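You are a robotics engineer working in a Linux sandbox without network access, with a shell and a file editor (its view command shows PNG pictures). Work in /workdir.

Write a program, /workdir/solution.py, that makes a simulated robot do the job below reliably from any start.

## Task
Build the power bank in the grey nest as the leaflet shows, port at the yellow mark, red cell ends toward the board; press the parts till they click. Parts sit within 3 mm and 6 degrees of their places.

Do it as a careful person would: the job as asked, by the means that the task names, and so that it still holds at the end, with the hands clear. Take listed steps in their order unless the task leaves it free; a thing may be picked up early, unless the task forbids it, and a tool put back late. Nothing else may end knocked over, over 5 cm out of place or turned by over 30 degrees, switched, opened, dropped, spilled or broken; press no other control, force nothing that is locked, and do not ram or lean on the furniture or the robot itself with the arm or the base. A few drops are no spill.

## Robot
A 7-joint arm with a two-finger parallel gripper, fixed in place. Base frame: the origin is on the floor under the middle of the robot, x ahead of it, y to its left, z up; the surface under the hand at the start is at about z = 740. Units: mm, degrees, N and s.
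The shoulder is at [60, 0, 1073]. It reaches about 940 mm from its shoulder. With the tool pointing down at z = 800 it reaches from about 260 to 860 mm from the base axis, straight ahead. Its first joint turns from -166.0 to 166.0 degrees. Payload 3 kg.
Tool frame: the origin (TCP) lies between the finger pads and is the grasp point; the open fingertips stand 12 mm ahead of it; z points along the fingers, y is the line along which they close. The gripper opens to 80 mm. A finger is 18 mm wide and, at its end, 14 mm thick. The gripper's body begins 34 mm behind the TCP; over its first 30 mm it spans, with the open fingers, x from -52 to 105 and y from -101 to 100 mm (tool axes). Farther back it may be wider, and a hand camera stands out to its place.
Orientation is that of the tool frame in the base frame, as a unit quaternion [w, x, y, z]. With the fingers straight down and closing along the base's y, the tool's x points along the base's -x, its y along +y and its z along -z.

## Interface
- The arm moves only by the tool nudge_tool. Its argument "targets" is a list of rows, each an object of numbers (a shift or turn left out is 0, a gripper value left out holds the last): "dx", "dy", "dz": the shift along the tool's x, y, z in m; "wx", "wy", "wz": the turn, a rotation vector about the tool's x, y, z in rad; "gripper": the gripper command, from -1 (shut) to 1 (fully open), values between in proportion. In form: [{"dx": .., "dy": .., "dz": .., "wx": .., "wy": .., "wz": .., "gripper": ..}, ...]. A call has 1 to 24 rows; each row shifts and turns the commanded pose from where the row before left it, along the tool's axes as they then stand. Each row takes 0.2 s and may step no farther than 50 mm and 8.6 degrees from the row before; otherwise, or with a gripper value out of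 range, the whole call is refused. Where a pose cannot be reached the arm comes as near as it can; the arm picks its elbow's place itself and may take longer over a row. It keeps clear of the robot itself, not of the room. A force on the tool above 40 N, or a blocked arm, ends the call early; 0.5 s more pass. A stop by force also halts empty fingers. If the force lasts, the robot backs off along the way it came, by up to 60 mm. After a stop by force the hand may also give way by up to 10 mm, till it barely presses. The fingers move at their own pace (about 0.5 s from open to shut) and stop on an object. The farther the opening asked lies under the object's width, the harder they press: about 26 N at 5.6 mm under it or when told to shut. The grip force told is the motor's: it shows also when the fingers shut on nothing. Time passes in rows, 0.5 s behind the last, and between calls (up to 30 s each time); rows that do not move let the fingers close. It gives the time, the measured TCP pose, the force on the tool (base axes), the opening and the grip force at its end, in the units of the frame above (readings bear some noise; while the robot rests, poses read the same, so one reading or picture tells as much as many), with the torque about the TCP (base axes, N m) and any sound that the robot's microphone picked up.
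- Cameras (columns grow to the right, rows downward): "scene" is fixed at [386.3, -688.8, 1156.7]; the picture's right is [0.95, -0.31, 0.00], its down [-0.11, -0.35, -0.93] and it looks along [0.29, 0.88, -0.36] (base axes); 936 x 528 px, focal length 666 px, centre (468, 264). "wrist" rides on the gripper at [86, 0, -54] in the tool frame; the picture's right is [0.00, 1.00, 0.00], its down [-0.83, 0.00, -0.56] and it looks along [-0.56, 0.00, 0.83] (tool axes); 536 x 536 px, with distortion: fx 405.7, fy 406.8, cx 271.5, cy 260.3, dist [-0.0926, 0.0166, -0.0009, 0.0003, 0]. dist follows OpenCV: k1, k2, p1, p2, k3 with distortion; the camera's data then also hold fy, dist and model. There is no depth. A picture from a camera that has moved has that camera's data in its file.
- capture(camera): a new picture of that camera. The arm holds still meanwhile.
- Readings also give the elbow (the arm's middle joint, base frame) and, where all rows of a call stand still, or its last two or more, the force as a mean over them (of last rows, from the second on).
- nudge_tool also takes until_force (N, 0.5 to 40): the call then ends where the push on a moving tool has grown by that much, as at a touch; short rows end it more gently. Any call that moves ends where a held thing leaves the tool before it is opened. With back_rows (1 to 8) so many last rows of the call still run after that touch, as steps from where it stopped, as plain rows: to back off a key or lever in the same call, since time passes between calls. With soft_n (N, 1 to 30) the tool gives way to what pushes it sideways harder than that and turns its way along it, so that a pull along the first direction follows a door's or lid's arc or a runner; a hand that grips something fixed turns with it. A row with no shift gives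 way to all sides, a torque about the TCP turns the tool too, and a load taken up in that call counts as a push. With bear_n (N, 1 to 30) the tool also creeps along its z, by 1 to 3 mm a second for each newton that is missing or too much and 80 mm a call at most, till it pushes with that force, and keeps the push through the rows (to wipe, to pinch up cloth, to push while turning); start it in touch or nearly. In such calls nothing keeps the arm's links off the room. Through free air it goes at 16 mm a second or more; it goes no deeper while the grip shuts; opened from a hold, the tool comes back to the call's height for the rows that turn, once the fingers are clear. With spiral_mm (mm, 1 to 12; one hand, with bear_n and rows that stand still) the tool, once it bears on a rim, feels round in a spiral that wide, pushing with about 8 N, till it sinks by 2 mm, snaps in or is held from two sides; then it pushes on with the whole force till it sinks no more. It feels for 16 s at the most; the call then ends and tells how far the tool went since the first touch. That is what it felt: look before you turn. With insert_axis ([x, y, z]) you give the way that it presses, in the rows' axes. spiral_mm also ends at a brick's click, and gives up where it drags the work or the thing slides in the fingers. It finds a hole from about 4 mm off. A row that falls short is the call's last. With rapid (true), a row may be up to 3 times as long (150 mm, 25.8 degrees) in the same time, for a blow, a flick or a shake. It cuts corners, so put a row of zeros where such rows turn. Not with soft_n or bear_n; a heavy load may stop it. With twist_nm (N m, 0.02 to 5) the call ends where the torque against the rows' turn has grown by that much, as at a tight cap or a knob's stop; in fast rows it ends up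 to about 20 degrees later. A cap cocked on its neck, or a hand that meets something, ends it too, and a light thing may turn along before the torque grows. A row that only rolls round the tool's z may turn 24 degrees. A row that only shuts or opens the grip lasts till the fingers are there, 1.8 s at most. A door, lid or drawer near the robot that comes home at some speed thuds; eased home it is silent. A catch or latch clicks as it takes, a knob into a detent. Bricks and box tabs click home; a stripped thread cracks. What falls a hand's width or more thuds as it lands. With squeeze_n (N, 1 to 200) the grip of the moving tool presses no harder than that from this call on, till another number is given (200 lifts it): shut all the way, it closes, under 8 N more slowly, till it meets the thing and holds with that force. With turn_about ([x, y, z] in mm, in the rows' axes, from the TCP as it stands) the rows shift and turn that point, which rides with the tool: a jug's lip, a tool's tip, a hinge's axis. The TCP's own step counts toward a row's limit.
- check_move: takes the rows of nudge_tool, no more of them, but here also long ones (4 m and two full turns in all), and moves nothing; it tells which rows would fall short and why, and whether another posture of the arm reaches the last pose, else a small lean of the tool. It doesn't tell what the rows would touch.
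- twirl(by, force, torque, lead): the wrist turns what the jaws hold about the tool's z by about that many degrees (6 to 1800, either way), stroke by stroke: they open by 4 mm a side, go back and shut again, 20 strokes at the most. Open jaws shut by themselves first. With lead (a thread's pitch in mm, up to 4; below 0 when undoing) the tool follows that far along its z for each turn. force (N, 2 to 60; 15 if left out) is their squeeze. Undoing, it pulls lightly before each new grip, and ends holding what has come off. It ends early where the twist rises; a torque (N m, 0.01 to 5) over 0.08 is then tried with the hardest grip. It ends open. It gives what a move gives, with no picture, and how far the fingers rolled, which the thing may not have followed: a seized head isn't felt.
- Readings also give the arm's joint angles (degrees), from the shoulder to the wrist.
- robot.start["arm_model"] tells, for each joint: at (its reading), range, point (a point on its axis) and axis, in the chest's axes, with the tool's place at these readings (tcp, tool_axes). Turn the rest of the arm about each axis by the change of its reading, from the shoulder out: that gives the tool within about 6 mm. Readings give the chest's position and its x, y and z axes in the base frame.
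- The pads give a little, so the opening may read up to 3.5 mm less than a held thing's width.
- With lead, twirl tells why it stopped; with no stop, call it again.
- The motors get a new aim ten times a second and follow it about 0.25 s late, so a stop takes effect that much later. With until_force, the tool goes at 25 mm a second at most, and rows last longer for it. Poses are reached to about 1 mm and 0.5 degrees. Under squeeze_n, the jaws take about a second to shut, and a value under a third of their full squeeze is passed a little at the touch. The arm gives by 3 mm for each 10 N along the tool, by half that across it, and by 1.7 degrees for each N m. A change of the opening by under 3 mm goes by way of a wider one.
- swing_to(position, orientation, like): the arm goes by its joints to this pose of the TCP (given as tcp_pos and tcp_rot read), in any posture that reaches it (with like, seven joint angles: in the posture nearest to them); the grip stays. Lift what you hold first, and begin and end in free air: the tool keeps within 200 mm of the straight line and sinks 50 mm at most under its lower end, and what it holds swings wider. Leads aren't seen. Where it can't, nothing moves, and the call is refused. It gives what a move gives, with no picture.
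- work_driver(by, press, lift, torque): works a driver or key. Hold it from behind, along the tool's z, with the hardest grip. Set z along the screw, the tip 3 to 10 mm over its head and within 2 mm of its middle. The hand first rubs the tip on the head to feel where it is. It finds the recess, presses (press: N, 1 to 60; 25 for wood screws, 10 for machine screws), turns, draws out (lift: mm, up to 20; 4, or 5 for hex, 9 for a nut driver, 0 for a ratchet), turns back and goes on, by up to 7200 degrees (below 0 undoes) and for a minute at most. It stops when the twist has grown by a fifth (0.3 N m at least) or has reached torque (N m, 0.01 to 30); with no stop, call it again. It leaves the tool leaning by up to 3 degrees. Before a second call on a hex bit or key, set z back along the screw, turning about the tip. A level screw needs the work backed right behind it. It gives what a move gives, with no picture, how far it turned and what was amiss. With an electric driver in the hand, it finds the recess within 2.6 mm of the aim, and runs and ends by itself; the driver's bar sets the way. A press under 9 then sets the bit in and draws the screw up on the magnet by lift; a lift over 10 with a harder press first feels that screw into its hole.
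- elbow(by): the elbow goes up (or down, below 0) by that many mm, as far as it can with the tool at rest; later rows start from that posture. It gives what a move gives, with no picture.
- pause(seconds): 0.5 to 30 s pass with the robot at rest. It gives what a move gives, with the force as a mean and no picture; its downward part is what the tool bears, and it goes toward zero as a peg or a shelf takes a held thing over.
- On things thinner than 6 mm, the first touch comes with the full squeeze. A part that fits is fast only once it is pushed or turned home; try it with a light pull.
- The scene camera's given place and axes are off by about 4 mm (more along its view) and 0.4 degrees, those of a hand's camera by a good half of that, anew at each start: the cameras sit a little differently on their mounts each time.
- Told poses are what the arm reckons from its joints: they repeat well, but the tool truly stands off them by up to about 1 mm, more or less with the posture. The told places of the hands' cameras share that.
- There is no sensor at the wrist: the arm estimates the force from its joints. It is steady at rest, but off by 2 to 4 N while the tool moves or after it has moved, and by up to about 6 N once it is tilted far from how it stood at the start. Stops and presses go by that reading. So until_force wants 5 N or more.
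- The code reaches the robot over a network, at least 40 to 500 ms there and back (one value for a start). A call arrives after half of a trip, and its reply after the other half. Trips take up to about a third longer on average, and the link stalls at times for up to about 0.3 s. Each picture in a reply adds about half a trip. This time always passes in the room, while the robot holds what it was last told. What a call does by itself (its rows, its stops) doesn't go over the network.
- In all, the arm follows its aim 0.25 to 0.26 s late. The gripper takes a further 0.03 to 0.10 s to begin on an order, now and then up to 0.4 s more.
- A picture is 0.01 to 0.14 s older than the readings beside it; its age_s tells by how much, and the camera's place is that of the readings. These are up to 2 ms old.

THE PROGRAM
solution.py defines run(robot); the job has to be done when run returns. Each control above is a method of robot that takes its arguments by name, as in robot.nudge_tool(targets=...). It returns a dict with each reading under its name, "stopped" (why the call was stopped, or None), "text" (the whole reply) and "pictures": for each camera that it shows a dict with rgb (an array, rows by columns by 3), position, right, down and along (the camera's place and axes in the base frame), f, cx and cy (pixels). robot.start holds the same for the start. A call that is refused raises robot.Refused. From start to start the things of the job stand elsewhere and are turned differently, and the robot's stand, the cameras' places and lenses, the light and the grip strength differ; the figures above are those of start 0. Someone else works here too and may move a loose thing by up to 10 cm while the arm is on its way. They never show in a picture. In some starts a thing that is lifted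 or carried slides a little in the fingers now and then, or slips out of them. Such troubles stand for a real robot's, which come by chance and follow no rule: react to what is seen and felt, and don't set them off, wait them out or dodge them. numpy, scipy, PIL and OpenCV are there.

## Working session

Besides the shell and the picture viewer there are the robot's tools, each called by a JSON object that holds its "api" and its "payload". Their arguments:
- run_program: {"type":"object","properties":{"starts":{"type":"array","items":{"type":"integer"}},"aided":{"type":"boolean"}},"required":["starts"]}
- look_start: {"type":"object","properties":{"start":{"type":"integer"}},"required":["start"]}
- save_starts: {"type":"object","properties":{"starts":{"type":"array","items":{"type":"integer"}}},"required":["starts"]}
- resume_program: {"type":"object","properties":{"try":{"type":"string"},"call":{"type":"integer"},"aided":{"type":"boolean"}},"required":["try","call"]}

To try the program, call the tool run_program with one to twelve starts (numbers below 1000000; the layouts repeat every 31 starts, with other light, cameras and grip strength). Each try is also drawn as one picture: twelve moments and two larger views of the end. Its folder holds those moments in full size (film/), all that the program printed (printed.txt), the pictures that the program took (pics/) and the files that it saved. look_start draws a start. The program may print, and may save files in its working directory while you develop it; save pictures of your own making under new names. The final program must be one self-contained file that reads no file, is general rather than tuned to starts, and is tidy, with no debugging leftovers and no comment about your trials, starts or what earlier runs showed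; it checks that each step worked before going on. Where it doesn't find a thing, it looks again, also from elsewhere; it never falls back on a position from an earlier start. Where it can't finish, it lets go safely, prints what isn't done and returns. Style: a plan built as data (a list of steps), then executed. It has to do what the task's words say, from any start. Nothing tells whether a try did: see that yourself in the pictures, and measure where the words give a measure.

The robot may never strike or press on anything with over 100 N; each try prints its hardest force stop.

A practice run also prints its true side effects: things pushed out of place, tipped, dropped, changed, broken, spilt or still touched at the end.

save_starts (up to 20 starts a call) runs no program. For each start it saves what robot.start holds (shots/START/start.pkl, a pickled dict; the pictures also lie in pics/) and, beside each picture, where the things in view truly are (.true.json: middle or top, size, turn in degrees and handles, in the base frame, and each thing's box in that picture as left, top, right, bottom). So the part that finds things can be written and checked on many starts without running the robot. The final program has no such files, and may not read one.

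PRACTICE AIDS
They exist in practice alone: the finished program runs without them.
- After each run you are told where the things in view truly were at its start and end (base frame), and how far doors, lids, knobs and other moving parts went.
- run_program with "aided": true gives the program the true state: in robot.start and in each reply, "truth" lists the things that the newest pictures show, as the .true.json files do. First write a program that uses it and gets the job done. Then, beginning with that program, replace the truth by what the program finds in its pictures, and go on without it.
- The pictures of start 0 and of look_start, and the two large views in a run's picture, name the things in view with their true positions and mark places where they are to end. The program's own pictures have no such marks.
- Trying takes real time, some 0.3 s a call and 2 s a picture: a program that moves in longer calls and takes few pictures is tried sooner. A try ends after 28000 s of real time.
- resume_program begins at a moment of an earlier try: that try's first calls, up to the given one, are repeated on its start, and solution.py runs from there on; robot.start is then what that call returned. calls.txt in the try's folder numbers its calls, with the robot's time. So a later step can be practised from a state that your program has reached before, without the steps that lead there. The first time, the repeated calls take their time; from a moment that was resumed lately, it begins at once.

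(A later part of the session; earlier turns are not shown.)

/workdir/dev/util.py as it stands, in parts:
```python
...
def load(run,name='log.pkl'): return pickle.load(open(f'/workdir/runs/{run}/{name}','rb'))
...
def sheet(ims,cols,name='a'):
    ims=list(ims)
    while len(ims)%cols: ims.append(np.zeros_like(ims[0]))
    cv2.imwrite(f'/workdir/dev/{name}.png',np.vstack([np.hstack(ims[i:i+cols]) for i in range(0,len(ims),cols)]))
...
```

```bash
cd /workdir; sed -n '/CAL/,$p' runs/009_start1/printed.txt | grep -v -e ' trim ' -e 'PIC' | cut -c1-170 | sed 's/  J \[.*//' | head -150
```

```text
CAL [679.39, 189.69, 741.01] yaw -90.04 tilt 0.1 [ 1.39 -1.35 -2.55  0.25 -0.1  -0.19] 0.79
SURVEY 
   upper shell [734.3, -115.44, 739.68] yaw -112.41 tilt 0.0 
   board [578.51, 22.16, 740.51] yaw -138.67 tilt 0.1 
   display [754.83, 49.52, 740.03] yaw 49.31 tilt 0.0 
   button [795.8, 63.05, 739.78] yaw 0.31 tilt 0.0 
   lower shell [512.2, 295.73, 740.1] yaw -58.74 tilt 0.1 
   cell [804.24, 185.52, 747.58] yaw 104.38 tilt 0.2 
   cell [766.23, 317.19, 747.61] yaw 67.88 tilt 1.1 
   button [523.97, 292.09, 740.14] yaw 5.01 tilt 0.0 
   leaflet ('[882.08, 149.83, 740.0] yaw 4.15 tilt 0.0', array([  -1.     , -209.20141,    0.     ]), array([195.        , 221.78103614, 267.        ])) clutter [[641.0, 
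  t43.6 travel n25 at [512.4, 296.1, 804.3] err [0.1, 0.4, 0.3, 0.2, 0.1, -0.2] F [1.4, 1.8, 0.0] op 65.1 gf 0.0
    fit measure lower shell q 0.93 d [-0.69 -0.69  0.54 -0.01 -0.04 -0.05] -> [511.51, 295.04, 740.64] yaw -58.79 tilt 0.0
  t46.4 pick n4 at [511.3, 294.8, 772.9] err [-0.2, -0.3, 0.3, -0.1, -0.1, -0.2] F [1.1, -0.1, -0.5] op 65.1 gf 0.0 {'until_force': 10}
    fit measure lower shell q 0.93 d [-0.03  0.13 -0.35  0.    0.03 -0.  ] -> [511.48, 295.17, 740.29] yaw -58.80 tilt 0.1
  t48.5 pick n3 at [511.6, 295.3, 756.2] err [0.1, 0.1, -0.1, -0.2, -0.2, 0.4] F [0.7, 0.0, 0.7] op 65.1 gf 0.0 {'until_force': 10}
    fit measure lower shell q 0.92 d [-0.01 -0.07 -0.04 -0.07  0.07  0.01] -> [511.46, 295.09, 740.25] yaw -58.79 tilt 0.1
  t50.5 pick n0 at [511.4, 295.0, 756.2] err [] F [1.0, 0.2, 0.6] op 52.2 gf 31.2 
  t52.5 carry_out n4 at [511.2, 294.7, 776.5] err [-0.2, -0.3, 0.3, -0.0, -0.0, 0.0] F [1.2, 1.0, -1.3] op 52.2 gf 30.9 
    fit check_hold lower shell q 0.90 d [ 0.1   0.22 -0.08 -0.02  0.03  0.3 ] -> [511.17, 295.17, 760.86] yaw -58.73 tilt 0.0
  t53.6 travel n1 at [511.2, 295.6, 789.7] err [-0.1, 0.3, -0.3, -0.1, 0.1, 0.0] F [0.4, 0.8, 0.3] op 52.2 gf 31.3
  !! {'stopped in row 8': 'the held thing left the tool; the commanded pose is now the measured one'}
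  t55.8 travel n6 at [679.2, 188.9, 789.7] err [-0.4, -0.8, -0.4, 0.0, 0.1, -0.3] F [-0.4, 0.0, 1.5] op 0.0 gf 22.1
lower shell into the nest: stopped in row 8: the held thing left the tool; the commanded pose is now the measured one
  t58.8 travel n9 at [442.8, 250.4, 932.6] err [0.0, 0.0, -0.6, 0.1, -0.2, 0.1] F [-1.8, 1.2, 3.7] op 79.5 gf 0.0
  t62.7 travel n11 at [574.0, 257.4, 804.7] err [-0.4, 0.4, -0.1, 0.1, 0.1, -0.1] F [-0.1, 1.3, 1.2] op 64.8 gf 0.1
    fit measure lower shell q 0.04 d [-0.79  0.07  1.02  0.23 -0.19 -0.04] -> [573.64, 257.1, 741.83] yaw -69.25 tilt 0.3
lower shell into the nest: the lower shell is no longer where it was
  t66.6 travel n12 at [500.3, 220.5, 933.6] err [0.1, 0.5, 0.4, -0.2, 0.3, -0.2] F [1.2, 1.7, 2.6] op 79.5 gf 0.1
  t70.8 travel n12 at [536.4, 249.5, 805.1] err [0.6, -0.4, 0.5, -0.0, -0.3, 0.2] F [1.3, 1.4, -1.4] op 64.8 gf 0.0
    fit measure lower shell q 0.91 d [-0.88 -0.14 -0.07  0.04 -0.07  0.03] -> [534.87, 249.78, 740.51] yaw -67.29 tilt 0.0
  t73.5 pick n5 at [534.0, 250.0, 772.2] err [-0.9, 0.2, -0.3, -0.3, 0.2, 0.1] F [-0.4, 0.8, 0.0] op 64.8 gf 0.0 {'until_force': 10}
    fit measure lower shell q 0.87 d [ 0.2   0.11 -0.25  0.09 -0.07 -0.01] -> [535.08, 249.91, 740.26] yaw -67.30 tilt 0.1
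  t77.1 pick n2 at [535.0, 249.4, 756.6] err [-0.1, -0.5, 0.3, 0.4, 0.2, 0.1] F [-2.3, -0.8, 0.5] op 64.8 gf 0.1 {'until_force': 10}
    fit measure lower shell q 0.82 d [-0.13 -0.1  -0.04 -0.07  0.18 -0.04] -> [534.92, 249.8, 740.22] yaw -67.33 tilt 0.1
  t86.2 pick n0 at [534.7, 249.7, 755.7] err [] F [-0.4, 0.7, 0.9] op 52.2 gf 30.6 
  t88.2 carry_out n4 at [534.9, 249.8, 775.2] err [0.2, 0.1, -0.5, -0.0, 0.0, 0.0] F [0.3, 1.2, -0.9] op 52.2 gf 31.1 
    fit check_hold lower shell q 0.89 d [ 0.08  0.21 -0.05  0.29  0.07  0.16] -> [534.68, 249.41, 760.07] yaw -67.32 tilt 0.0
  t89.3 travel n1 at [534.7, 249.3, 789.5] err [-0.2, -0.3, -0.1, -0.0, 0.2, 0.0] F [-0.9, 1.5, -0.2] op 52.2 gf 30.8
  t91.6 travel n5 at [679.0, 190.0, 790.5] err [-0.7, 0.2, 0.9, 0.3, -0.3, -0.3] F [-0.9, 2.1, 2.5] op 52.2 gf 31.4
    fit check_hold lower shell q 0.93 d [ 0.01 -0.01  0.01  0.   -0.03  0.  ] -> [678.88, 190.06, 774.79] yaw -90.19 tilt 0.4
    fit measure_build whole q 0.78 d [-0.38  0.1  -0.47  0.1   0.01 -0.  ] -> [679.01, 189.81, 749.65] yaw -90.04 tilt 0.0
  t93.7 insert n3 at [679.8, 189.5, 776.4] err [0.6, -0.4, 0.2, -0.0, 0.1, -0.1] F [-1.2, 1.3, 0.6] op 52.2 gf 31.0 {'until_force': 8}
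    fit check_hold lower shell q 0.92 d [-0.    0.    0.02 -0.03  0.03 -0.01] -> [679.55, 189.59, 761.12] yaw -90.15 tilt 0.2
    fit measure_build whole q 0.75 d [ 0.03  0.08  0.11  0.06 -0.08  0.02] -> [679.03, 189.89, 749.76] yaw -90.02 tilt 0.1
  t105.0 insert n13 at [679.9, 189.7, 766.2] err [0.7, -0.3, 3.9, -0.1, 0.1, 0.0] F [-2.7, 0.3, 9.7] op 52.2 gf 31.4 {'until_force': 12}
  t107.2 let_go n0 at [679.8, 189.8, 765.9] err [] F [1.3, 1.1, 1.2] op 58.1 gf 0.1 
  t109.3 let_go n4 at [679.6, 190.1, 786.1] err [-0.2, 0.3, -4.8, -0.0, 0.0, 0.0] F [1.6, 0.5, 0.1] op 58.1 gf 0.0 
  t110.9 travel n2 at [678.8, 205.1, 805.1] err [-0.2, 0.2, 0.2, 0.2, -0.2, -0.1] F [1.0, 0.5, 1.3] op 0.0 gf 22.8
  t113.3 press n3 at [678.6, 205.0, 782.2] err [-0.4, 0.2, 0.3, -0.5, 0.0, -0.1] F [1.0, 0.8, 0.8] op 0.0 gf 22.7 {'until_force': 10}
  t121.0 press n18 at [679.2, 204.9, 775.8] err [0.2, 0.1, 11.9, 0.0, 0.2, -0.1] F [-10.9, -3.7, 24.6] op 0.0 gf 22.8 {'until_force': 30.0}
  t123.2 press n5 at [679.0, 204.6, 797.4] err [-0.0, -0.2, -12.5, -0.1, 0.1, 0.3] F [-1.4, 1.1, -2.2] op 0.0 gf 22.7 
  t125.0 press n0 at [679.0, 204.6, 797.4] err [] F [-1.6, 1.2, -2.3] op 59.9 gf 0.0 
DONE lower shell into the nest clicks 0 cpu 6
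  t128.7 travel n11 at [803.7, 185.4, 808.6] err [-0.5, -0.2, 1.0, -0.1, -0.3, -0.1] F [-1.6, 0.6, -1.3] op 79.9 gf 0.0
    fit measure cell q 0.94 d [ 0.9   4.18  3.13 -0.01  0.42  0.6 ] -> [799.97, 185.37, 750.71] yaw 104.98 tilt 0.6
  t131.4 pick n4 at [800.3, 184.8, 778.2] err [0.4, -0.8, -0.5, 0.0, 0.2, -0.2] F [-1.2, 1.7, -0.3] op 79.9 gf 0.0 {'until_force': 10}
    fit measure cell q 0.86 d [ 0.15  0.09 -0.08 -0.02 -0.12 -0.04] -> [799.85, 185.5, 750.63] yaw 104.94 tilt 0.5
  t139.2 pick n3 at [799.9, 185.6, 762.1] err [0.1, -0.0, -0.5, 0.0, 0.2, 0.3] F [0.7, 0.7, 0.9] op 79.9 gf 0.0 {'until_force': 10}
    fit measure cell q 0.82 d [-0.01  0.04 -0.06 -0.   -0.2   0.08] -> [799.81, 185.48, 750.56] yaw 105.02 tilt 0.3
  t141.2 pick n0 at [800.2, 186.0, 762.3] err [] F [-0.3, -0.2, 1.9] op 69.6 gf 31.2 
  t143.2 carry_out n4 at [799.9, 185.4, 782.7] err [-0.3, -0.6, 0.4, -0.0, -0.0, -0.0] F [-1.9, 0.7, 0.3] op 69.6 gf 31.2 
    fit check_hold cell q 0.81 d [ 0.15  0.03 -0.34 -0.43  0.    0.21] -> [800.04, 185.68, 771.38] yaw 105.14 tilt 0.3
  t144.3 travel n1 at [799.8, 186.1, 796.0] err [-0.2, 0.4, -0.4, 0.0, 0.1, -0.1] F [-0.4, 1.4, 0.0] op 69.6 gf 31.0
  t150.6 travel n22 at [691.3, 204.1, 806.6] err [0.0, -0.7, 0.2, -0.0, -0.2, -0.4] F [2.2, 1.5, -0.9] op 69.6 gf 31.2
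    fit check_hold cell q 0.79 d [ 0.37 -0.03 -0.28 -0.28 -0.   -0.58] -> [691.87, 203.81, 795.14] yaw -89.79 tilt 0.3
    fit measure_build whole q 0.69 d [ 0.56 -0.56  0.43 -0.11  0.19  0.05] -> [679.58, 189.32, 750.18] yaw -89.97 tilt 0.1
  t152.8 insert n3 at [691.5, 204.3, 793.8] err [-0.1, 0.1, 0.3, -0.1, 0.2, 0.1] F [0.3, 1.2, -0.1] op 69.6 gf 31.0 {'until_force': 8}
    fit check_hold cell q 0.67 d [-0.2   0.03  0.08  0.23  0.    0.35] -> [691.57, 204.34, 782.71] yaw -90.11 tilt 0.2
    fit measure_build whole q 0.70 d [-0.02 -0.08  0.04 -0.03  0.1  -0.06] -> [679.56, 189.24, 750.22] yaw -90.03 tilt 0.2
  t163.8 insert n11 at [692.0, 204.5, 782.3] err [0.2, 0.2, 1.3, 0.2, 0.1, 0.4] F [0.6, 1.0, 2.0] op 69.6 gf 30.7 {'until_force': 12}
  t165.4 let_go n0 at [691.8, 204.3, 781.3] err [] F [0.4, 0.6, 0.3] op 75.5 gf 0.1 
  t167.4 let_go n4 at [691.6, 204.6, 806.5] err [-0.2, 0.3, 0.2, 0.0, 0.0, -0.0] F [1.7, 1.8, 2.3] op 75.5 gf 0.1 
  t171.3 travel n13 at [691.5, 204.5, 816.0] err [-0.6, 0.2, 0.1, 0.1, -0.2, -0.1] F [-0.5, -0.3, 0.8] op 0.0 gf 24.0
  t173.6 press n3 at [692.2, 204.2, 793.1] err [0.2, -0.2, 0.2, -0.2, 0.0, -0.1] F [-0.7, -0.4, 0.0] op 0.0 gf 24.5 {'until_force': 10}
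  !! {'heard': 'snap'}
  t178.6 press n19 at [694.2, 204.1, 785.6] err [2.2, -0.3, 10.7, 0.2, -0.4, 0.2] F [-4.7, -0.4, 22.3] op 0.0 gf 24.1 {'until_force': 30.0}
  t180.9 press n5 at [690.6, 204.7, 809.2] err [-1.4, 0.3, -11.7, -0.4, 0.4, 0.2] F [-0.1, 0.7, 0.9] op 0.0 gf 24.7 
  t182.7 press n0 at [690.6, 204.7, 809.1] err [] F [0.0, 0.8, 0.7] op 59.6 gf 0.1 
DONE first cell clicks 0 cpu 7
  t186.2 travel n10 at [765.8, 315.6, 807.7] err [-0.2, -1.0, 0.1, 0.0, -0.1, -0.3] F [0.4, 1.1, 0.6] op 79.5 gf 0.1
    fit measure cell q 0.40 d [-3.31  2.17  3.27  0.    1.12 -2.99] -> [762.97, 314.88, 750.81] yaw 64.89 tilt 0.2
second cell: the cell is no longer where it was
  t191.2 travel n18 at [691.3, 283.8, 934.0] err [0.8, 0.7, 0.8, 0.0, 0.4, 0.1] F [-1.6, 0.7, 0.6] op 79.5 gf 0.0
  t196.4 travel n18 at [763.6, 315.6, 808.2] err [-0.0, -0.2, -0.2, 0.1, -0.1, 0.1] F [-0.1, 2.6, -1.6] op 79.5 gf 0.0
    fit measure cell q 0.91 d [-1.59  1.11  2.4   0.    1.41 -0.45] -> [762.25, 315.36, 750.81] yaw 67.43 tilt 0.3
  t199.1 pick n4 at [762.1, 314.9, 778.6] err [-0.1, -0.5, -0.2, -0.3, 0.0, 0.1] F [-0.8, 1.9, -1.4] op 79.5 gf 0.0 {'until_force': 10}
    fit measure cell q 0.82 d [-0.11  0.06 -0.01  0.   -0.05  0.07] -> [762.15, 315.28, 750.8] yaw 67.50 tilt 0.3
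  t202.6 pick n3 at [762.3, 315.1, 762.1] err [0.1, -0.2, -0.8, 0.3, -0.3, -0.3] F [0.9, 1.0, 0.3] op 79.5 gf 0.1 {'until_force': 10}
    fit measure cell q 0.78 d [-0.04 -0.2   0.21  0.01  0.11  0.08] -> [762.32, 315.16, 751.01] yaw 67.58 tilt 0.3
  t207.3 pick n0 at [762.4, 315.2, 763.1] err [] F [0.9, 0.6, -0.1] op 69.6 gf 31.1 
  t209.4 carry_out n4 at [762.6, 315.0, 782.6] err [0.2, -0.2, -0.5, 0.0, 0.1, -0.0] F [-0.5, 2.5, -0.3] op 69.6 gf 31.0 
    fit check_hold cell q 0.71 d [ 0.23  0.44 -0.26  0.15  0.    0.21] -> [762.27, 314.61, 770.69] yaw 67.56 tilt 0.4
  t210.7 travel n2 at [762.3, 315.4, 803.7] err [0.0, 0.2, 0.2, -0.0, 0.1, -0.0] F [-1.1, 1.2, -0.1] op 69.6 gf 31.2
  t216.1 travel n21 at [667.1, 203.8, 807.8] err [-0.3, -0.1, 0.2, 0.2, 0.1, 0.0] F [-1.6, 0.7, -0.2] op 69.6 gf 30.9
    fit check_hold cell q 0.63 d [-0.01 -0.06  0.08  0.47 -0.    0.5 ] -> [667.15, 204.38, 795.66] yaw -90.47 tilt 0.5
    fit measure_build whole q 0.70 d [-0.62  1.02  0.1  -0.13 -0.22 -0.1 ] -> [678.96, 190.24, 750.32] yaw -90.13 tilt 0.2
  t218.3 insert n3 at [666.7, 204.4, 794.4] err [0.0, -0.5, -0.3, 0.0, -0.1, -0.4] F [-1.0, 1.5, 0.0] op 69.6 gf 30.3 {'until_force': 8}
    fit check_hold cell q 0.66 d [-0.21 -0.03 -0.07 -0.26  0.01 -0.04] -> [666.86, 204.66, 782.34] yaw -90.43 tilt 0.2
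    fit measure_build whole q 0.67 d [ 0.07 -0.25 -0.31 -0.02 -0.35 -0.02] -> [679.08, 189.99, 750.0] yaw -90.15 tilt 0.4
  t229.6 insert n12 at [667.1, 204.2, 782.2] err [0.6, -0.5, 1.5, -0.0, -0.0, -0.2] F [-1.5, 1.4, 5.3] op 69.6 gf 31.0 {'until_force': 12}
  t231.8 let_go n0 at [667.0, 204.4, 782.0] err [] F [-0.1, 0.9, 0.0] op 75.5 gf 0.0 
  t233.9 let_go n4 at [666.0, 204.3, 804.3] err [-1.0, -0.1, -2.7, 0.0, -0.0, 0.0] F [-0.3, 1.5, -2.0] op 75.5 gf 0.0 
  t237.7 travel n13 at [667.1, 205.1, 815.5] err [0.5, -0.1, -0.2, 0.2, -0.0, 0.1] F [1.0, 2.1, -0.4] op 0.0 gf 21.7
  t240.1 press n3 at [666.8, 205.9, 792.4] err [0.3, 0.8, -0.3, 0.2, -0.0, 0.1] F [2.2, 1.4, 0.1] op 0.0 gf 22.6 {'until_force': 10}
  !! {'heard': 'snap'}
  t249.1 press n18 at [668.9, 204.9, 785.8] err [2.4, -0.2, 11.1, -0.2, -0.5, -0.0] F [-4.5, -2.0, 20.1] op 0.0 gf 22.8 {'until_force': 30.0}
  t251.4 press n5 at [664.9, 205.1, 810.0] err [-1.6, -0.0, -10.7, 0.1, 0.2, -0.0] F [0.4, 0.8, -0.4] op 0.0 gf 22.4 
  t253.2 press n0 at [665.0, 204.9, 810.0] err [] F [0.9, 1.2, -0.5] op 60.3 gf 0.0 
DONE second cell clicks 0 cpu 9
  t256.2 travel n8 at [572.1, 17.0, 805.6] err [-0.9, -0.3, 0.9, -0.1, -0.0, -0.1] F [-1.0, 1.1, 0.7] op 26.3 gf 0.1
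    fit measure board q 0.88 d [-0.8   0.17  0.14  0.01 -0.14  0.08] -> [577.72, 22.34, 740.65] yaw -138.60 tilt 0.3
  t259.0 pick n5 at [571.7, 18.1, 773.0] err [-0.5, 0.5, 0.1, -0.0, 0.1, -0.2] F [-0.8, 0.9, -0.9] op 26.3 gf 0.1 {'until_force': 10}
    fit measure board q 0.85 d [-0.1   0.02  0.16 -0.23  0.15 -0.05] -> [577.6, 22.34, 740.81] yaw -138.64 tilt 0.2
  t266.8 pick n2 at [571.9, 17.9, 756.9] err [-0.2, 0.3, -0.2, -0.3, -0.2, 0.1] F [-0.6, 1.5, -0.5] op 26.3 gf 0.1 {'until_force': 10}
    fit measure board q 0.83 d [-0.07  0.02  0.03 -0.08 -0.1  -0.12] -> [577.55, 22.35, 740.84] yaw -138.76 tilt 0.3
  t268.7 pick n0 at [571.8, 18.0, 757.0] err [] F [-0.6, 1.6, -0.2] op 12.9 gf 31.2 
  t270.7 carry_out n4 at [572.3, 18.0, 777.0] err [0.5, 0.0, 0.0, -0.0, -0.0, 0.0] F [0.3, 2.3, 0.3] op 12.9 gf 30.9 
    fit check_hold board q 0.83 d [ 0.06  0.29 -0.29 -0.43  0.05  0.23] -> [577.56, 22.64, 760.97] yaw -138.67 tilt 0.1
  t272.0 travel n2 at [572.4, 17.8, 796.1] err [0.0, 0.0, -0.7, 0.0, 0.1, 0.0] F [0.2, 2.0, -0.5] op 12.9 gf 30.9
  t274.8 travel n8 at [678.6, 143.2, 797.2] err [-0.5, 0.3, 1.1, 0.2, 0.1, -0.2] F [-0.3, 1.1, 1.1] op 12.9 gf 31.2
    fit check_hold board q 0.83 d [ 0.35 -0.07 -0.24 -0.05  0.1  -0.05] -> [678.13, 149.82, 781.52] yaw -90.28 tilt 0.2
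    fit measure_build whole q 0.67 d [-0.53 -0.08 -0.08  0.34 -0.25  0.17] -> [678.58, 189.95, 749.92] yaw -89.97 tilt 0.6
  t277.1 insert n3 at [679.0, 142.8, 782.6] err [0.5, -0.2, 0.1, 0.1, 0.0, -0.0] F [-0.3, -0.5, 0.3] op 12.9 gf 31.0 {'until_force': 8}
    fit check_hold board q 0.70 d [ 0.02  0.13 -0.02  0.26  0.01  0.32] -> [679.38, 149.66, 766.91] yaw -90.27 tilt 0.9
    fit measure_build whole q 0.58 d [0.28 0.1  0.21 0.24 0.12 0.11] -> [678.84, 190.08, 750.13] yaw -89.86 tilt 0.6
  t287.1 insert n5 at [678.5, 142.9, 775.9] err [-0.7, -0.1, 0.4, -0.6, 0.1, 0.0] F [-0.9, -0.3, 2.7] op 12.9 gf 31.2 {'until_force': 12}
  t288.7 let_go n0 at [679.0, 144.2, 776.0] err [] F [-1.3, 1.6, 4.6] op 18.9 gf 0.1 
  t290.7 let_go n4 at [678.5, 143.0, 799.9] err [-0.5, -1.2, -1.1, 0.0, -0.0, 0.0] F [-1.2, 1.6, 0.6] op 18.9 gf 0.0 
  t292.4 travel n2 at [679.6, 147.2, 807.4] err [-0.2, -0.7, 0.2, 0.2, -0.1, 0.0] F [0.5, 1.4, 1.3] op 0.0 gf 23.7
  t294.7 press n3 at [679.8, 148.5, 784.1] err [0.0, 0.6, -0.1, 0.2, -0.1, 0.0] F [-0.4, 2.0, 2.7] op 0.0 gf 24.4 {'until_force': 10}
  t301.0 press n18 at [681.1, 148.6, 778.0] err [1.3, 0.7, 11.8, 0.2, 0.0, 0.2] F [-9.5, -0.7, 24.3] op 0.0 gf 24.5 {'until_force': 30.0}
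  t303.2 press n5 at [678.4, 147.7, 800.2] err [-1.4, -0.2, -12.0, -0.5, -0.0, 0.0] F [-0.4, 1.4, 1.8] op 0.0 gf 24.5 
  t305.0 press n0 at [678.5, 147.6, 800.2] err [] F [-0.2, 1.1, 2.1] op 59.9 gf 0.1 
DONE circuit board clicks 0 cpu 10
  t307.8 travel n7 at [755.3, 49.9, 808.4] err [0.5, 0.3, -0.6, 0.2, 0.2, 0.5] F [-0.4, -0.3, 0.4] op 31.8 gf 0.1
    fit measure display q 0.91 d [-0.37  0.21 -0.36  0.23 -0.14 -0.43] -> [754.48, 49.76, 739.67] yaw 48.88 tilt 0.3
  t310.5 pick n4 at [754.3, 49.5, 777.2] err [-0.2, -0.2, 0.5, 0.1, 0.0, -0.1] F [-0.4, -0.7, 0.7] op 31.8 gf 0.2 {'until_force': 10}
    fit measure display q 0.90 d [-0.21 -0.03  0.39  0.03 -0.1  -0.08] -> [754.28, 49.73, 740.07] yaw 48.79 tilt 0.4
  t312.6 pick n3 at [754.3, 50.1, 761.0] err [0.1, 0.4, -0.0, 0.1, 0.0, -0.0] F [-0.5, -0.1, 2.5] op 31.8 gf 0.1 {'until_force': 10}
    fit measure display q 0.87 d [-0.1   0.01  0.08  0.   -0.1  -0.05] -> [754.2, 49.74, 740.15] yaw 48.75 tilt 0.4
  t314.5 pick n0 at [754.0, 50.1, 761.2] err [] F [-0.5, 0.0, 2.6] op 18.9 gf 30.4 
  t316.5 carry_out n4 at [754.2, 50.4, 780.7] err [0.2, 0.3, -0.5, -0.0, 0.1, 0.0] F [-0.9, 1.6, 1.0] op 18.9 gf 30.9 
    fit check_hold display q 0.87 d [-0.38  0.19 -0.03  0.25 -0.96 -0.06] -> [754.41, 50.61, 759.51] yaw 48.84 tilt 1.4
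  t317.8 travel n2 at [754.1, 49.7, 803.0] err [-0.2, -0.5, 0.7, -0.0, 0.0, -0.0] F [0.4, 0.3, -0.1] op 18.9 gf 30.6
  t320.4 travel n7 at [679.2, 158.4, 803.5] err [0.3, 0.9, -0.7, -0.1, 0.3, -0.4] F [-0.5, 0.2, 0.8] op 18.9 gf 31.0
    fit check_hold display q 0.90 d [-0.16 -0.01  0.08  0.06 -0.16  0.19] -> [678.83, 158.15, 782.18] yaw 89.50 tilt 0.5
    fit measure_build whole q 0.66 d [ 0.02 -0.19 -0.14 -0.11  0.15 -0.3 ] -> [678.85, 189.88, 750.0] yaw -90.17 tilt 0.4
  t322.7 insert n3 at [679.3, 157.0, 791.6] err [0.5, -0.2, 0.3, -0.2, -0.1, 0.2] F [0.6, 0.2, -1.2] op 18.9 gf 31.4 {'until_force': 8}
    fit check_hold display q 0.97 d [-0.4  -0.01  0.18  0.06 -0.37  0.02] -> [679.62, 157.45, 770.3] yaw 89.99 tilt 0.7
```

View /workdir/runs/009_start1/film.png

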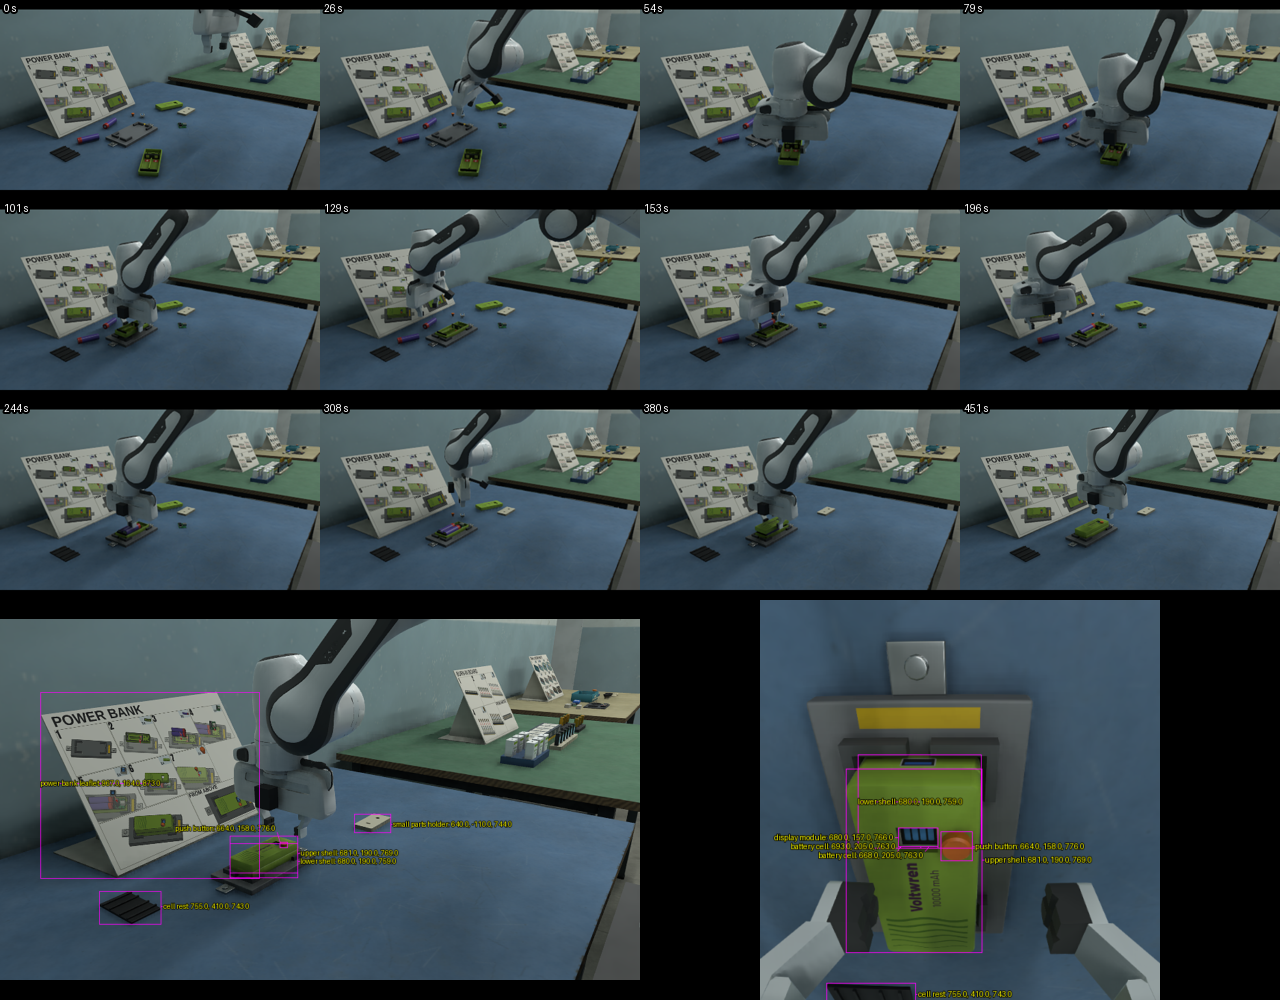

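```bash
cd /workdir; for r in 009_start1 009_start18; do echo == $r; grep -E "heard|DONE|press n1[0-9]|insert n[0-9]+ .*12\}|^[a-zA-Z].*: |PICKED|stopped" runs/$r/printed.txt | cut -c1-170 | sed 's/  J \[.*//' ; done; cat runs/009_start1/calls.txt | sed -n 100,112p | cut -c1-250
```

```text
== 009_start1
PICKED lower shell lean [-0.2 -0.1] turn 88 stretch 464 fitting True
  !! {'stopped in row 8': 'the held thing left the tool; the commanded pose is now the measured one'}
lower shell into the nest: stopped in row 8: the held thing left the tool; the commanded pose is now the measured one
lower shell into the nest: the lower shell is no longer where it was
PICKED lower shell lean [-0.3  0.2] turn 85 stretch 463 fitting True
  t105.0 insert n13 at [679.9, 189.7, 766.2] err [0.7, -0.3, 3.9, -0.1, 0.1, 0.0] F [-2.7, 0.3, 9.7] op 52.2 gf 31.4 {'until_force': 12}
  t121.0 press n18 at [679.2, 204.9, 775.8] err [0.2, 0.1, 11.9, 0.0, 0.2, -0.1] F [-10.9, -3.7, 24.6] op 0.0 gf 22.8 {'until_force': 30.0}
DONE lower shell into the nest clicks 0 cpu 6
PICKED cell lean [-0.4 -0.3] turn 1 stretch 683 fitting True
  t163.8 insert n11 at [692.0, 204.5, 782.3] err [0.2, 0.2, 1.3, 0.2, 0.1, 0.4] F [0.6, 1.0, 2.0] op 69.6 gf 30.7 {'until_force': 12}
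  !! {'heard': 'snap'}
  t178.6 press n19 at [694.2, 204.1, 785.6] err [2.2, -0.3, 10.7, 0.2, -0.4, 0.2] F [-4.7, -0.4, 22.3] op 0.0 gf 24.1 {'until_force': 30.0}
DONE first cell clicks 0 cpu 7
second cell: the cell is no longer where it was
PICKED cell lean [-0.5 -0.1] turn 134 stretch 690 fitting True
  t229.6 insert n12 at [667.1, 204.2, 782.2] err [0.6, -0.5, 1.5, -0.0, -0.0, -0.2] F [-1.5, 1.4, 5.3] op 69.6 gf 31.0 {'until_force': 12}
  !! {'heard': 'snap'}
  t249.1 press n18 at [668.9, 204.9, 785.8] err [2.4, -0.2, 11.1, -0.2, -0.5, -0.0] F [-4.5, -2.0, 20.1] op 0.0 gf 22.8 {'until_force': 30.0}
DONE second cell clicks 0 cpu 9
PICKED board lean [-0.4 -0.3] turn 39 stretch 437 fitting True
  t287.1 insert n5 at [678.5, 142.9, 775.9] err [-0.7, -0.1, 0.4, -0.6, 0.1, 0.0] F [-0.9, -0.3, 2.7] op 12.9 gf 31.2 {'until_force': 12}
  t301.0 press n18 at [681.1, 148.6, 778.0] err [1.3, 0.7, 11.8, 0.2, 0.0, 0.2] F [-9.5, -0.7, 24.3] op 0.0 gf 24.5 {'until_force': 30.0}
DONE circuit board clicks 0 cpu 10
PICKED display lean [0.1 0. ] turn 45 stretch 617 fitting True
  !! {'heard': 'snap'}
  t334.1 insert n13 at [679.0, 156.6, 780.6] err [0.0, -0.2, 3.0, -0.2, -0.1, -0.2] F [1.5, 1.2, 5.9] op 18.9 gf 30.9 {'until_force': 12}
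  t347.2 press n18 at [680.4, 156.3, 785.1] err [1.6, 0.1, 10.8, 0.2, -0.3, -0.0] F [-6.7, 0.4, 22.0] op 0.0 gf 24.4 {'until_force': 30.0}
DONE display module clicks 0 cpu 11
PICKED upper shell lean [0.1 0.1] turn 78 stretch 605 fitting True
  !! {'stopped in row 14': "the force on the tool changed by as much as was asked; the commanded pose now lies on the row's line, as far along as the tool got"}
  t383.6 insert n12 at [678.7, 189.1, 780.2] err [0.1, -0.3, 5.3, -0.2, 0.1, 0.1] F [-0.5, 1.7, 4.4] op 52.2 gf 30.6 {'until_force': 12}
  !! {'heard': 'snap'}
  t396.2 press n18 at [679.9, 190.2, 790.3] err [1.5, 0.4, 11.9, 0.1, -0.1, -0.3] F [-9.1, -2.5, 25.9] op 0.0 gf 22.3 {'until_force': 30.0}
DONE upper shell clicks 0 cpu 12
push button: the button is no longer where it was
PICKED button lean [ 0.  -0.1] turn 41 stretch 658 fitting True
  t429.2 insert n9 at [662.4, 158.4, 791.4] err [0.3, -0.1, 0.9, -0.2, -0.1, 0.2] F [-1.3, 1.1, 0.6] op 11.5 gf 31.2 {'until_force': 12}
  !! {'heard': 'snap'}
  t446.2 press n18 at [662.5, 158.5, 795.0] err [0.5, 0.3, 11.6, 0.2, -0.1, 0.2] F [-8.1, 0.0, 24.8] op 0.0 gf 20.9 {'until_force': 30.0}
DONE push button clicks 0 cpu 13
== 009_start18
PICKED lower shell lean [-0.   0.4] turn -24 stretch 457 fitting True
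  t74.6 insert n13 at [730.8, 89.9, 766.9] err [0.6, 0.1, 3.7, -0.0, 0.0, 0.1] F [-2.1, -1.6, 9.2] op 52.4 gf 20.7 {'until_force': 12}
  t103.5 press n18 at [730.0, 104.6, 775.6] err [-0.2, 0.1, 11.4, 0.1, -0.2, -0.2] F [-11.5, -2.9, 23.8] op 0.0 gf 16.4 {'until_force': 30.0}
DONE lower shell into the nest clicks 0 cpu 5
PICKED cell lean [-0.2  0.1] turn 89 stretch 546 fitting True
  t144.4 insert n13 at [742.2, 104.6, 783.5] err [-0.7, -0.4, 2.3, 0.1, -0.0, 0.2] F [-0.2, -1.1, 5.7] op 69.4 gf 21.1 {'until_force': 12}
  !! {'heard': 'snap'}
  t161.2 press n18 at [744.9, 104.9, 785.7] err [1.7, -0.4, 10.1, 0.1, -0.6, -0.2] F [-2.7, -0.4, 18.6] op 0.0 gf 16.5 {'until_force': 30.0}
DONE first cell clicks 0 cpu 6
PICKED cell lean [-2.5 -7.6] turn -36 stretch 706 fitting True
  t207.6 insert n12 at [717.0, 104.3, 784.1] err [-0.3, 0.2, 1.9, 0.1, -0.3, 0.2] F [-0.6, 0.7, 3.7] op 69.4 gf 21.2 {'until_force': 12}
  !! {'heard': 'snap'}
  t226.0 press n18 at [719.3, 104.1, 786.3] err [1.8, -0.1, 10.1, 0.2, -0.5, 0.4] F [-3.3, -1.3, 20.7] op 0.0 gf 15.8 {'until_force': 30.0}
DONE second cell clicks 0 cpu 7
PICKED board lean [ 0.2 -0.1] turn 117 stretch 541 fitting True
  !! {'stopped in row 16': 'the held thing left the tool; the commanded pose is now the measured one'}
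circuit board: stopped in row 16: the held thing left the tool; the commanded pose is now the measured one
PICKED board lean [-0.2 -0.3] turn 31 stretch 553 fitting True
  !! {'stopped in row 7': "the force on the tool changed by as much as was asked; the commanded pose now lies on the row's line, as far along as the tool got"}
PICKED board lean [ 0.1 -0.2] turn 86 stretch 482 fitting True
  !! {'stopped in row 9': "the force on the tool changed by as much as was asked; the commanded pose now lies on the row's line, as far along as the tool got"}
PICKED board lean [ 0. -0.] turn 85 stretch 485 fitting True
  t377.7 insert n6 at [729.8, 42.2, 775.9] err [-0.2, -0.5, -0.1, -0.1, -0.2, 0.2] F [-1.4, -0.1, 2.0] op 13.0 gf 21.0 {'until_force': 12}
  t392.1 press n18 at [733.2, 48.0, 777.7] err [2.3, 0.2, 10.8, 0.2, -0.3, -0.1] F [-6.5, -1.3, 22.6] op 0.0 gf 16.3 {'until_force': 30.0}
DONE circuit board clicks 0 cpu 10
PICKED display lean [ 0.4 -0.1] turn 55 stretch 656 fitting True
  t436.2 insert n8 at [730.4, 57.0, 784.4] err [0.7, 0.6, 2.5, -0.0, 0.0, 0.1] F [-2.1, -0.2, 7.7] op 18.9 gf 20.7 {'until_force': 12}
  !! {'heard': 'snap'}
  t453.1 press n18 at [730.6, 56.1, 785.3] err [1.0, 0.1, 10.1, -0.3, -0.3, 0.2] F [-7.3, -0.6, 24.0] op 0.0 gf 16.8 {'until_force': 30.0}
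DONE display module clicks 0 cpu 11
PICKED upper shell lean [ 0.3 -0. ] turn 63 stretch 381 fitting True
  !! {'stopped in row 10': 'the held thing left the tool; the commanded pose is now the measured one'}
upper shell: stopped in row 10: the held thing left the tool; the commanded pose is now the measured one
PICKED upper shell lean [0.2 0.1] turn 66 stretch 450 fitting True
  t521.8 insert n12 at [730.8, 89.7, 779.9] err [1.2, -0.2, 4.8, 0.1, 0.2, 0.2] F [-0.4, 0.6, 12.2] op 52.4 gf 20.8 {'until_force': 12}
  !! {'heard': 'snap'}
  t536.9 press n18 at [729.7, 90.3, 791.2] err [0.2, 0.5, 12.5, 0.2, -0.2, 0.1] F [-11.9, 0.0, 28.2] op 0.0 gf 15.8 {'until_force': 30.0}
DONE upper shell clicks 0 cpu 13
PICKED button lean [-0.5 -0.1] turn 44 stretch 674 fitting True
  t586.5 insert n13 at [715.4, 56.9, 793.7] err [0.6, 0.1, 4.2, 0.4, -0.3, 0.0] F [-3.7, 1.9, 10.5] op 11.5 gf 20.9 {'until_force': 12}
  !! {'heard': 'snap'}
  t603.5 press n18 at [715.1, 57.1, 796.9] err [0.7, -0.3, 11.9, 0.2, -0.2, -0.0] F [-11.4, 0.6, 27.5] op 0.0 gf 16.5 {'until_force': 30.0}
DONE push button clicks 0 cpu 15
100 163.8 s nudge_tool
101 163.9 s capture
102 165.4 s nudge_tool
103 167.4 s nudge_tool
104 171.3 s nudge_tool
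105 171.4 s capture
106 173.6 s nudge_tool
107 178.6 s nudge_tool
108 180.9 s nudge_tool
109 182.7 s nudge_tool
110 182.8 s capture
111 186.2 s nudge_tool
112 186.3 s capture
```

```bash
cd /workdir/dev; ls ../runs/*/pics | head -0; ls *.png; python3 - <<'E'
import pickle,numpy as np,cv2,glob
from util import *
for r in ['002_start1','004_start0','005_start1','005_start13','006_start18','007_start1']:
    try:
        L=load(r); print(r,len(L),sorted(set(str(o.get('tag')) for o in L)))
    except Exception as e: print(r,e)
E
```

```text
a.png
a1.png
a18.png
b.png
m_scene_0.png
m_scene_1.png
m_scene_2.png
m_wrist_0.png
m_wrist_1.png
002_start1 [Errno 2] No such file or directory: '/workdir/runs/002_start1/log.pkl'
004_start0 8 ['board', 'leaf', 'lower', 'nest', 'over']
005_start1 26 ['circuit board', 'nest', 'over']
005_start13 40 ['display module', 'lower shell', 'over', 'push button', 'upper shell']
006_start18 30 ['battery cell', 'fingers', 'lower shell', 'over']
007_start1 19 ['fingers', 'nest']
```

```bash
cd /workdir; sed -n '/DONE second cell/,/DONE circuit/p' runs/009_start18/printed.txt | grep -v -e ' trim ' | cut -c1-190 | sed 's/  J \[.*//' | head -90
```

```text
DONE second cell clicks 0 cpu 7
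  t233.9 travel n7 at [672.4, -93.1, 804.7] err [0.4, 0.1, 0.3, 0.0, -0.3, 0.1] F [-2.0, -0.8, 1.6] op 25.7 gf 0.0
  PIC 37 dbias [-0.12  0.28 -0.16]
    fit measure board q 0.89 d [-0.48  0.34  1.01  0.07  0.03 -0.17] -> [673.87, -99.77, 741.19] yaw 108.69 tilt 0.1
  t237.2 pick n4 at [671.3, -92.0, 772.7] err [-0.2, 0.8, -0.7, 0.0, -0.3, 0.3] F [-0.9, -0.7, 1.8] op 25.7 gf 0.0 {'until_force': 10}
  PIC 38 dbias [-0.28 -0.01 -0.08]
    fit measure board q 0.87 d [-0.09 -0.05 -0.02  0.04  0.1   0.02] -> [673.76, -99.82, 741.17] yaw 108.70 tilt 0.1
  t248.2 pick n3 at [671.3, -92.2, 757.2] err [-0.1, 0.8, -0.2, -0.2, -0.1, 0.0] F [0.7, -0.6, 2.8] op 25.7 gf 0.0 {'until_force': 10}
  PIC 39 dbias [-0.06 -0.01 -0.28]
    fit measure board q 0.84 d [ 0.01  0.17 -0.3   0.25  0.13 -0.  ] -> [673.76, -99.62, 740.87] yaw 108.70 tilt 0.4
  t252.4 pick n0 at [671.1, -93.2, 756.9] err [] F [0.7, -1.3, 1.8] op 13.0 gf 21.1 
PICKED board lean [ 0.2 -0.1] turn 117 stretch 541 fitting True
  t254.7 carry_out n4 at [670.9, -93.2, 777.2] err [-0.2, 0.0, 0.3, 0.0, -0.0, -0.0] F [1.6, 0.5, 2.4] op 13.0 gf 21.3 
  PIC 40 dbias [0.19 0.2  0.31]
    fit check_hold board q 0.78 d [ 0.32 -0.01 -0.18 -0.37 -0.12 -0.71] -> [673.48, -99.8, 761.56] yaw 109.42 tilt 0.6
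  t256.5 travel n2 at [670.8, -92.9, 798.6] err [-0.3, 0.1, 0.3, -0.1, -0.0, 0.0] F [0.3, 0.0, 1.9] op 13.0 gf 21.2
  !! {'stopped in row 16': 'the held thing left the tool; the commanded pose is now the measured one'}
  t260.5 travel n26 at [705.1, -15.1, 797.9] err [-25.1, -56.8, 0.6, 0.6, -0.8, 84.7] F [-1.2, 0.7, 1.6] op 0.0 gf 16.3
circuit board: stopped in row 16: the held thing left the tool; the commanded pose is now the measured one
  t263.3 travel n6 at [592.3, -88.4, 933.3] err [-0.1, -1.7, 0.1, -0.4, -0.2, 0.3] F [1.2, -1.5, 0.0] op 80.0 gf 0.1
  PIC 41 dbias [ 0.35 -0.48 -0.01]
  t266.7 travel n6 at [691.1, -41.8, 804.4] err [0.4, 0.1, -0.1, 0.3, -0.3, -0.2] F [-0.9, 0.0, 2.8] op 26.0 gf 0.0
  PIC 42 dbias [-0.36  0.07  0.11]
    fit measure board q 0.91 d [-0.65 -0.02  0.63  0.08 -0.03  0.25] -> [683.59, -45.29, 740.93] yaw 27.68 tilt 0.2
  t270.1 pick n4 at [689.7, -42.7, 773.5] err [-0.3, -0.7, 0.4, -0.3, 0.3, -0.0] F [0.1, 0.4, 1.5] op 26.0 gf 0.1 {'until_force': 10}
  PIC 43 dbias [ 0.22  0.15 -0.32]
    fit measure board q 0.91 d [ 0.06  0.11 -0.19  0.14 -0.04  0.05] -> [683.65, -45.16, 740.74] yaw 27.73 tilt 0.3
  t276.0 pick n3 at [690.1, -42.1, 756.9] err [0.0, -0.3, -0.1, 0.2, 0.2, 0.4] F [-1.1, -0.4, 1.7] op 26.0 gf 0.1 {'until_force': 10}
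  PIC 44 dbias [ 0.02 -0.13 -0.03]
    fit measure board q 0.86 d [-0.06 -0.12  0.19 -0.03  0.06 -0.02] -> [683.58, -45.29, 740.93] yaw 27.71 tilt 0.2
  t280.1 pick n0 at [690.2, -42.2, 756.9] err [] F [-1.7, -0.7, 2.9] op 13.0 gf 21.3 
PICKED board lean [-0.2 -0.3] turn 31 stretch 553 fitting True
  t282.3 carry_out n4 at [690.7, -41.1, 777.1] err [0.5, 1.1, 0.2, -0.0, -0.0, 0.0] F [1.1, -0.5, 1.8] op 13.0 gf 20.4 
  PIC 45 dbias [-0.21 -0.13  0.16]
    fit check_hold board q 0.81 d [-0.1   0.1  -0.16 -0.42 -0.42 -0.18] -> [684.04, -44.45, 761.36] yaw 27.76 tilt 0.6
  t284.2 travel n2 at [689.9, -41.5, 798.2] err [-0.6, -0.3, 0.0, -0.0, 0.0, 0.1] F [-1.5, 0.2, 2.7] op 13.0 gf 21.0
  t288.8 travel n16 at [730.1, 41.2, 797.6] err [-0.1, -0.5, 0.4, 0.0, -0.1, -0.3] F [0.5, -1.6, 2.3] op 13.0 gf 21.6
  PIC 46 dbias [ 0.47 -0.33  0.16]
    fit check_hold board q 0.62 d [ 0.28 -0.07 -0.29  0.14  0.27  0.34] -> [730.48, 48.53, 782.27] yaw -90.28 tilt 0.3
    fit measure_build whole q 0.63 d [-0.17  0.24 -0.52  0.58 -0.47 -0.02] -> [729.83, 89.44, 750.83] yaw -89.74 tilt 0.6
  t291.7 insert n3 at [730.1, 41.6, 782.7] err [0.2, 0.0, -0.3, -0.1, 0.1, -0.0] F [-0.5, -1.1, 2.4] op 13.0 gf 21.0 {'until_force': 8}
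  PIC 47 dbias [-0.31  0.43 -0.05]
    fit check_hold board q 0.51 d [ 0.19 -0.1  -0.19  1.14 -0.03  1.2 ] -> [729.55, 49.9, 767.34] yaw -90.91 tilt 1.1
    fit measure_build whole q 0.62 d [ 0.01 -0.08 -0.1  -0.05 -0.05 -0.04] -> [729.84, 89.35, 750.73] yaw -89.77 tilt 0.6
  t294.0 travel n2 at [729.8, 42.3, 797.5] err [0.0, 0.3, -0.2, -0.1, -0.1, -0.0] F [-0.1, -1.7, 1.8] op 13.0 gf 20.9
  t296.5 travel n5 at [617.0, 50.0, 767.9] err [-0.0, -0.7, 0.5, 0.1, 0.0, 0.0] F [0.0, -0.4, 2.4] op 13.0 gf 20.8
  !! {'stopped in row 7': "the force on the tool changed by as much as was asked; the commanded pose now lies on the row's line, as far along as the tool got"}
  t298.8 set_aside n7 at [617.2, 50.5, 760.4] err [0.2, -0.2, 6.0, 0.1, 0.0, 0.0] F [-1.2, 0.8, 2.7] op 13.0 gf 21.5 {'until_force': 6}
  t300.6 let_go n0 at [617.2, 50.5, 760.7] err [] F [-1.3, 1.0, 2.6] op 23.9 gf 0.1 
  t302.9 let_go n4 at [617.0, 50.2, 785.3] err [-0.2, -0.3, -0.4, 0.0, -0.0, -0.0] F [-1.0, 1.1, 1.0] op 23.9 gf 0.1 
  t304.0 travel n1 at [617.0, 50.7, 794.4] err [0.0, 0.5, 0.1, 0.0, -0.0, -0.0] F [-0.2, -1.7, 0.8] op 23.9 gf 0.0
  t311.1 travel n24 at [617.0, 50.5, 803.5] err [0.1, -0.7, -0.7, -0.3, 0.0, -0.1] F [0.4, 0.6, 1.2] op 25.7 gf 0.1
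  PIC 48 dbias [-0.15 -0.04  0.1 ]
    fit measure board q 0.86 d [-0.   -0.39  0.96 -0.06 -0.19  1.35] -> [617.05, 58.14, 740.96] yaw -89.57 tilt 0.2
  t314.5 pick n4 at [616.5, 50.8, 773.6] err [-0.5, -0.1, 0.4, 0.1, -0.1, 0.1] F [1.1, -0.7, 1.9] op 25.7 gf 0.1 {'until_force': 10}
  PIC 49 dbias [ 0.14 -0.04 -0.16]
    fit measure board q 0.84 d [ 0.05  0.04 -0.1   0.03 -0.01  0.09] -> [617.09, 58.18, 740.86] yaw -89.48 tilt 0.2
  t324.0 pick n3 at [618.1, 51.4, 757.8] err [1.0, 0.5, 0.7, -0.4, 0.1, -0.5] F [0.1, 0.4, 2.2] op 25.7 gf 0.1 {'until_force': 10}
  PIC 50 dbias [-0.24  0.1   0.1 ]
    fit measure board q 0.81 d [-0.04 -0.31  0.43 -0.05 -0.04 -0.11] -> [617.06, 57.87, 741.29] yaw -89.59 tilt 0.3
  t328.4 pick n0 at [616.6, 50.6, 757.0] err [] F [-0.3, 0.9, 1.8] op 13.0 gf 21.6 
PICKED board lean [ 0.1 -0.2] turn 86 stretch 482 fitting True
  t330.6 carry_out n4 at [616.2, 50.6, 776.4] err [-0.4, 0.0, -0.6, 0.0, -0.0, 0.0] F [-0.3, -0.9, 2.1] op 13.0 gf 21.0 
  PIC 51 dbias [ 0.16 -0.32 -0.02]
    fit check_hold board q 0.80 d [ 0.01  0.16 -0.29 -0.05  0.01  0.37] -> [616.07, 57.52, 760.86] yaw -89.33 tilt 0.2
  t332.5 travel n2 at [616.2, 50.0, 797.8] err [-0.1, -0.3, 0.3, -0.0, -0.1, 0.1] F [0.5, -1.1, 1.0] op 13.0 gf 20.9
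  t334.7 travel n4 at [730.3, 41.5, 795.8] err [0.2, -0.3, -0.1, 0.1, -0.1, -0.6] F [-0.6, 0.4, 2.0] op 13.0 gf 21.2
  PIC 52 dbias [ 0.09  0.23 -0.12]
    fit check_hold board q 0.77 d [ 0.05  0.15 -0.06  0.02 -0.07  0.65] -> [730.24, 49.09, 780.28] yaw -90.97 tilt 0.8
    fit measure_build whole q 0.67 d [-0.18  0.33 -0.22 -0.21 -0.19 -0.14] -> [729.69, 89.66, 750.5] yaw -89.92 tilt 0.6
  t338.0 travel n5 at [617.5, 50.7, 767.7] err [0.2, -0.6, 0.2, -0.1, 0.3, 0.1] F [0.5, 0.0, 3.7] op 13.0 gf 20.8
  !! {'stopped in row 9': "the force on the tool changed by as much as was asked; the commanded pose now lies on the row's line, as far along as the tool got"}
  t340.7 set_aside n7 at [618.0, 51.6, 756.8] err [0.7, 0.3, 2.3, -0.2, -0.3, 0.0] F [-0.8, -0.2, 2.4] op 13.0 gf 20.8 {'until_force': 6}
  t342.8 let_go n0 at [618.1, 51.6, 756.8] err [] F [-0.8, -0.3, 2.0] op 23.9 gf 0.1 
  t345.1 let_go n4 at [617.7, 51.5, 781.4] err [-0.4, -0.1, -0.4, 0.0, -0.0, -0.0] F [-0.4, -0.7, -0.3] op 23.9 gf 0.1 
  t346.2 travel n1 at [618.0, 51.5, 793.4] err [0.3, 0.0, -0.3, 0.0, -0.0, -0.0] F [-0.5, -0.1, 1.6] op 23.9 gf 0.0
  t348.0 travel n2 at [617.1, 51.4, 804.6] err [0.2, 0.2, 0.4, 0.1, 0.1, 0.1] F [-0.5, -0.4, -0.1] op 26.0 gf 0.1
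  PIC 53 dbias [-0.13  0.04  0.26]
    fit measure board q 0.87 d [ 1.12  0.7   1.14  0.09 -0.2   0.93] -> [618.17, 59.25, 741.14] yaw -90.04 tilt 0.2
  t351.4 pick n4 at [618.1, 51.7, 773.2] err [0.0, -0.3, -0.1, 0.0, -0.1, -0.3] F [-0.8, -0.7, 1.9] op 26.0 gf 0.0 {'until_force': 10}
  PIC 54 dbias [ 0.08  0.13 -0.12]
    fit measure board q 0.84 d [-0.01 -0.11  0.27 -0.25 -0.04 -0.07] -> [618.16, 59.11, 741.41] yaw -90.11 tilt 0.3
  t354.1 pick n2 at [617.8, 52.0, 757.5] err [-0.3, 0.2, -0.1, -0.1, 0.1, 0.1] F [1.1, -0.4, 3.2] op 26.0 gf 0.1 {'until_force': 10}
  PIC 55 dbias [ 0.41  0.15 -0.13]
    fit measure board q 0.82 d [ 0.01  0.14 -0.19  0.14  0.04  0.03] -> [618.17, 59.26, 741.22] yaw -90.08 tilt 0.2
  t356.6 pick n0 at [618.2, 52.2, 757.3] err [] F [1.3, -1.2, 2.9] op 13.0 gf 21.1 
PICKED board lean [ 0. -0.] turn 85 stretch 485 fitting True
  t358.9 carry_out n4 at [618.0, 51.8, 777.8] err [-0.2, -0.4, 0.5, -0.1, -0.1, -0.0] F [0.0, -0.4, 1.1] op 13.0 gf 20.7 
  PIC 56 dbias [-0.42 -0.1  -0.01]
    fit check_hold board q 0.77 d [-0.06 -0.04 -0.02  0.02  0.14  0.  ] -> [617.59, 58.81, 761.63] yaw -89.96 tilt 0.2
```

```bash
cd /workdir/dev; python3 - <<'E'
from util import *
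L=[o for o in load('004_start0') if o['tag']=='leaf']
print(len(L))
ims=[cv2.resize(o['pictures']['wrist']['rgb'][:,:,::-1],None,fx=2,fy=2,interpolation=cv2.INTER_CUBIC) for o in L]
sheet([(255*(i/255.)**.7).astype(np.uint8) for i in ims],2)
E
```

```text
4
```

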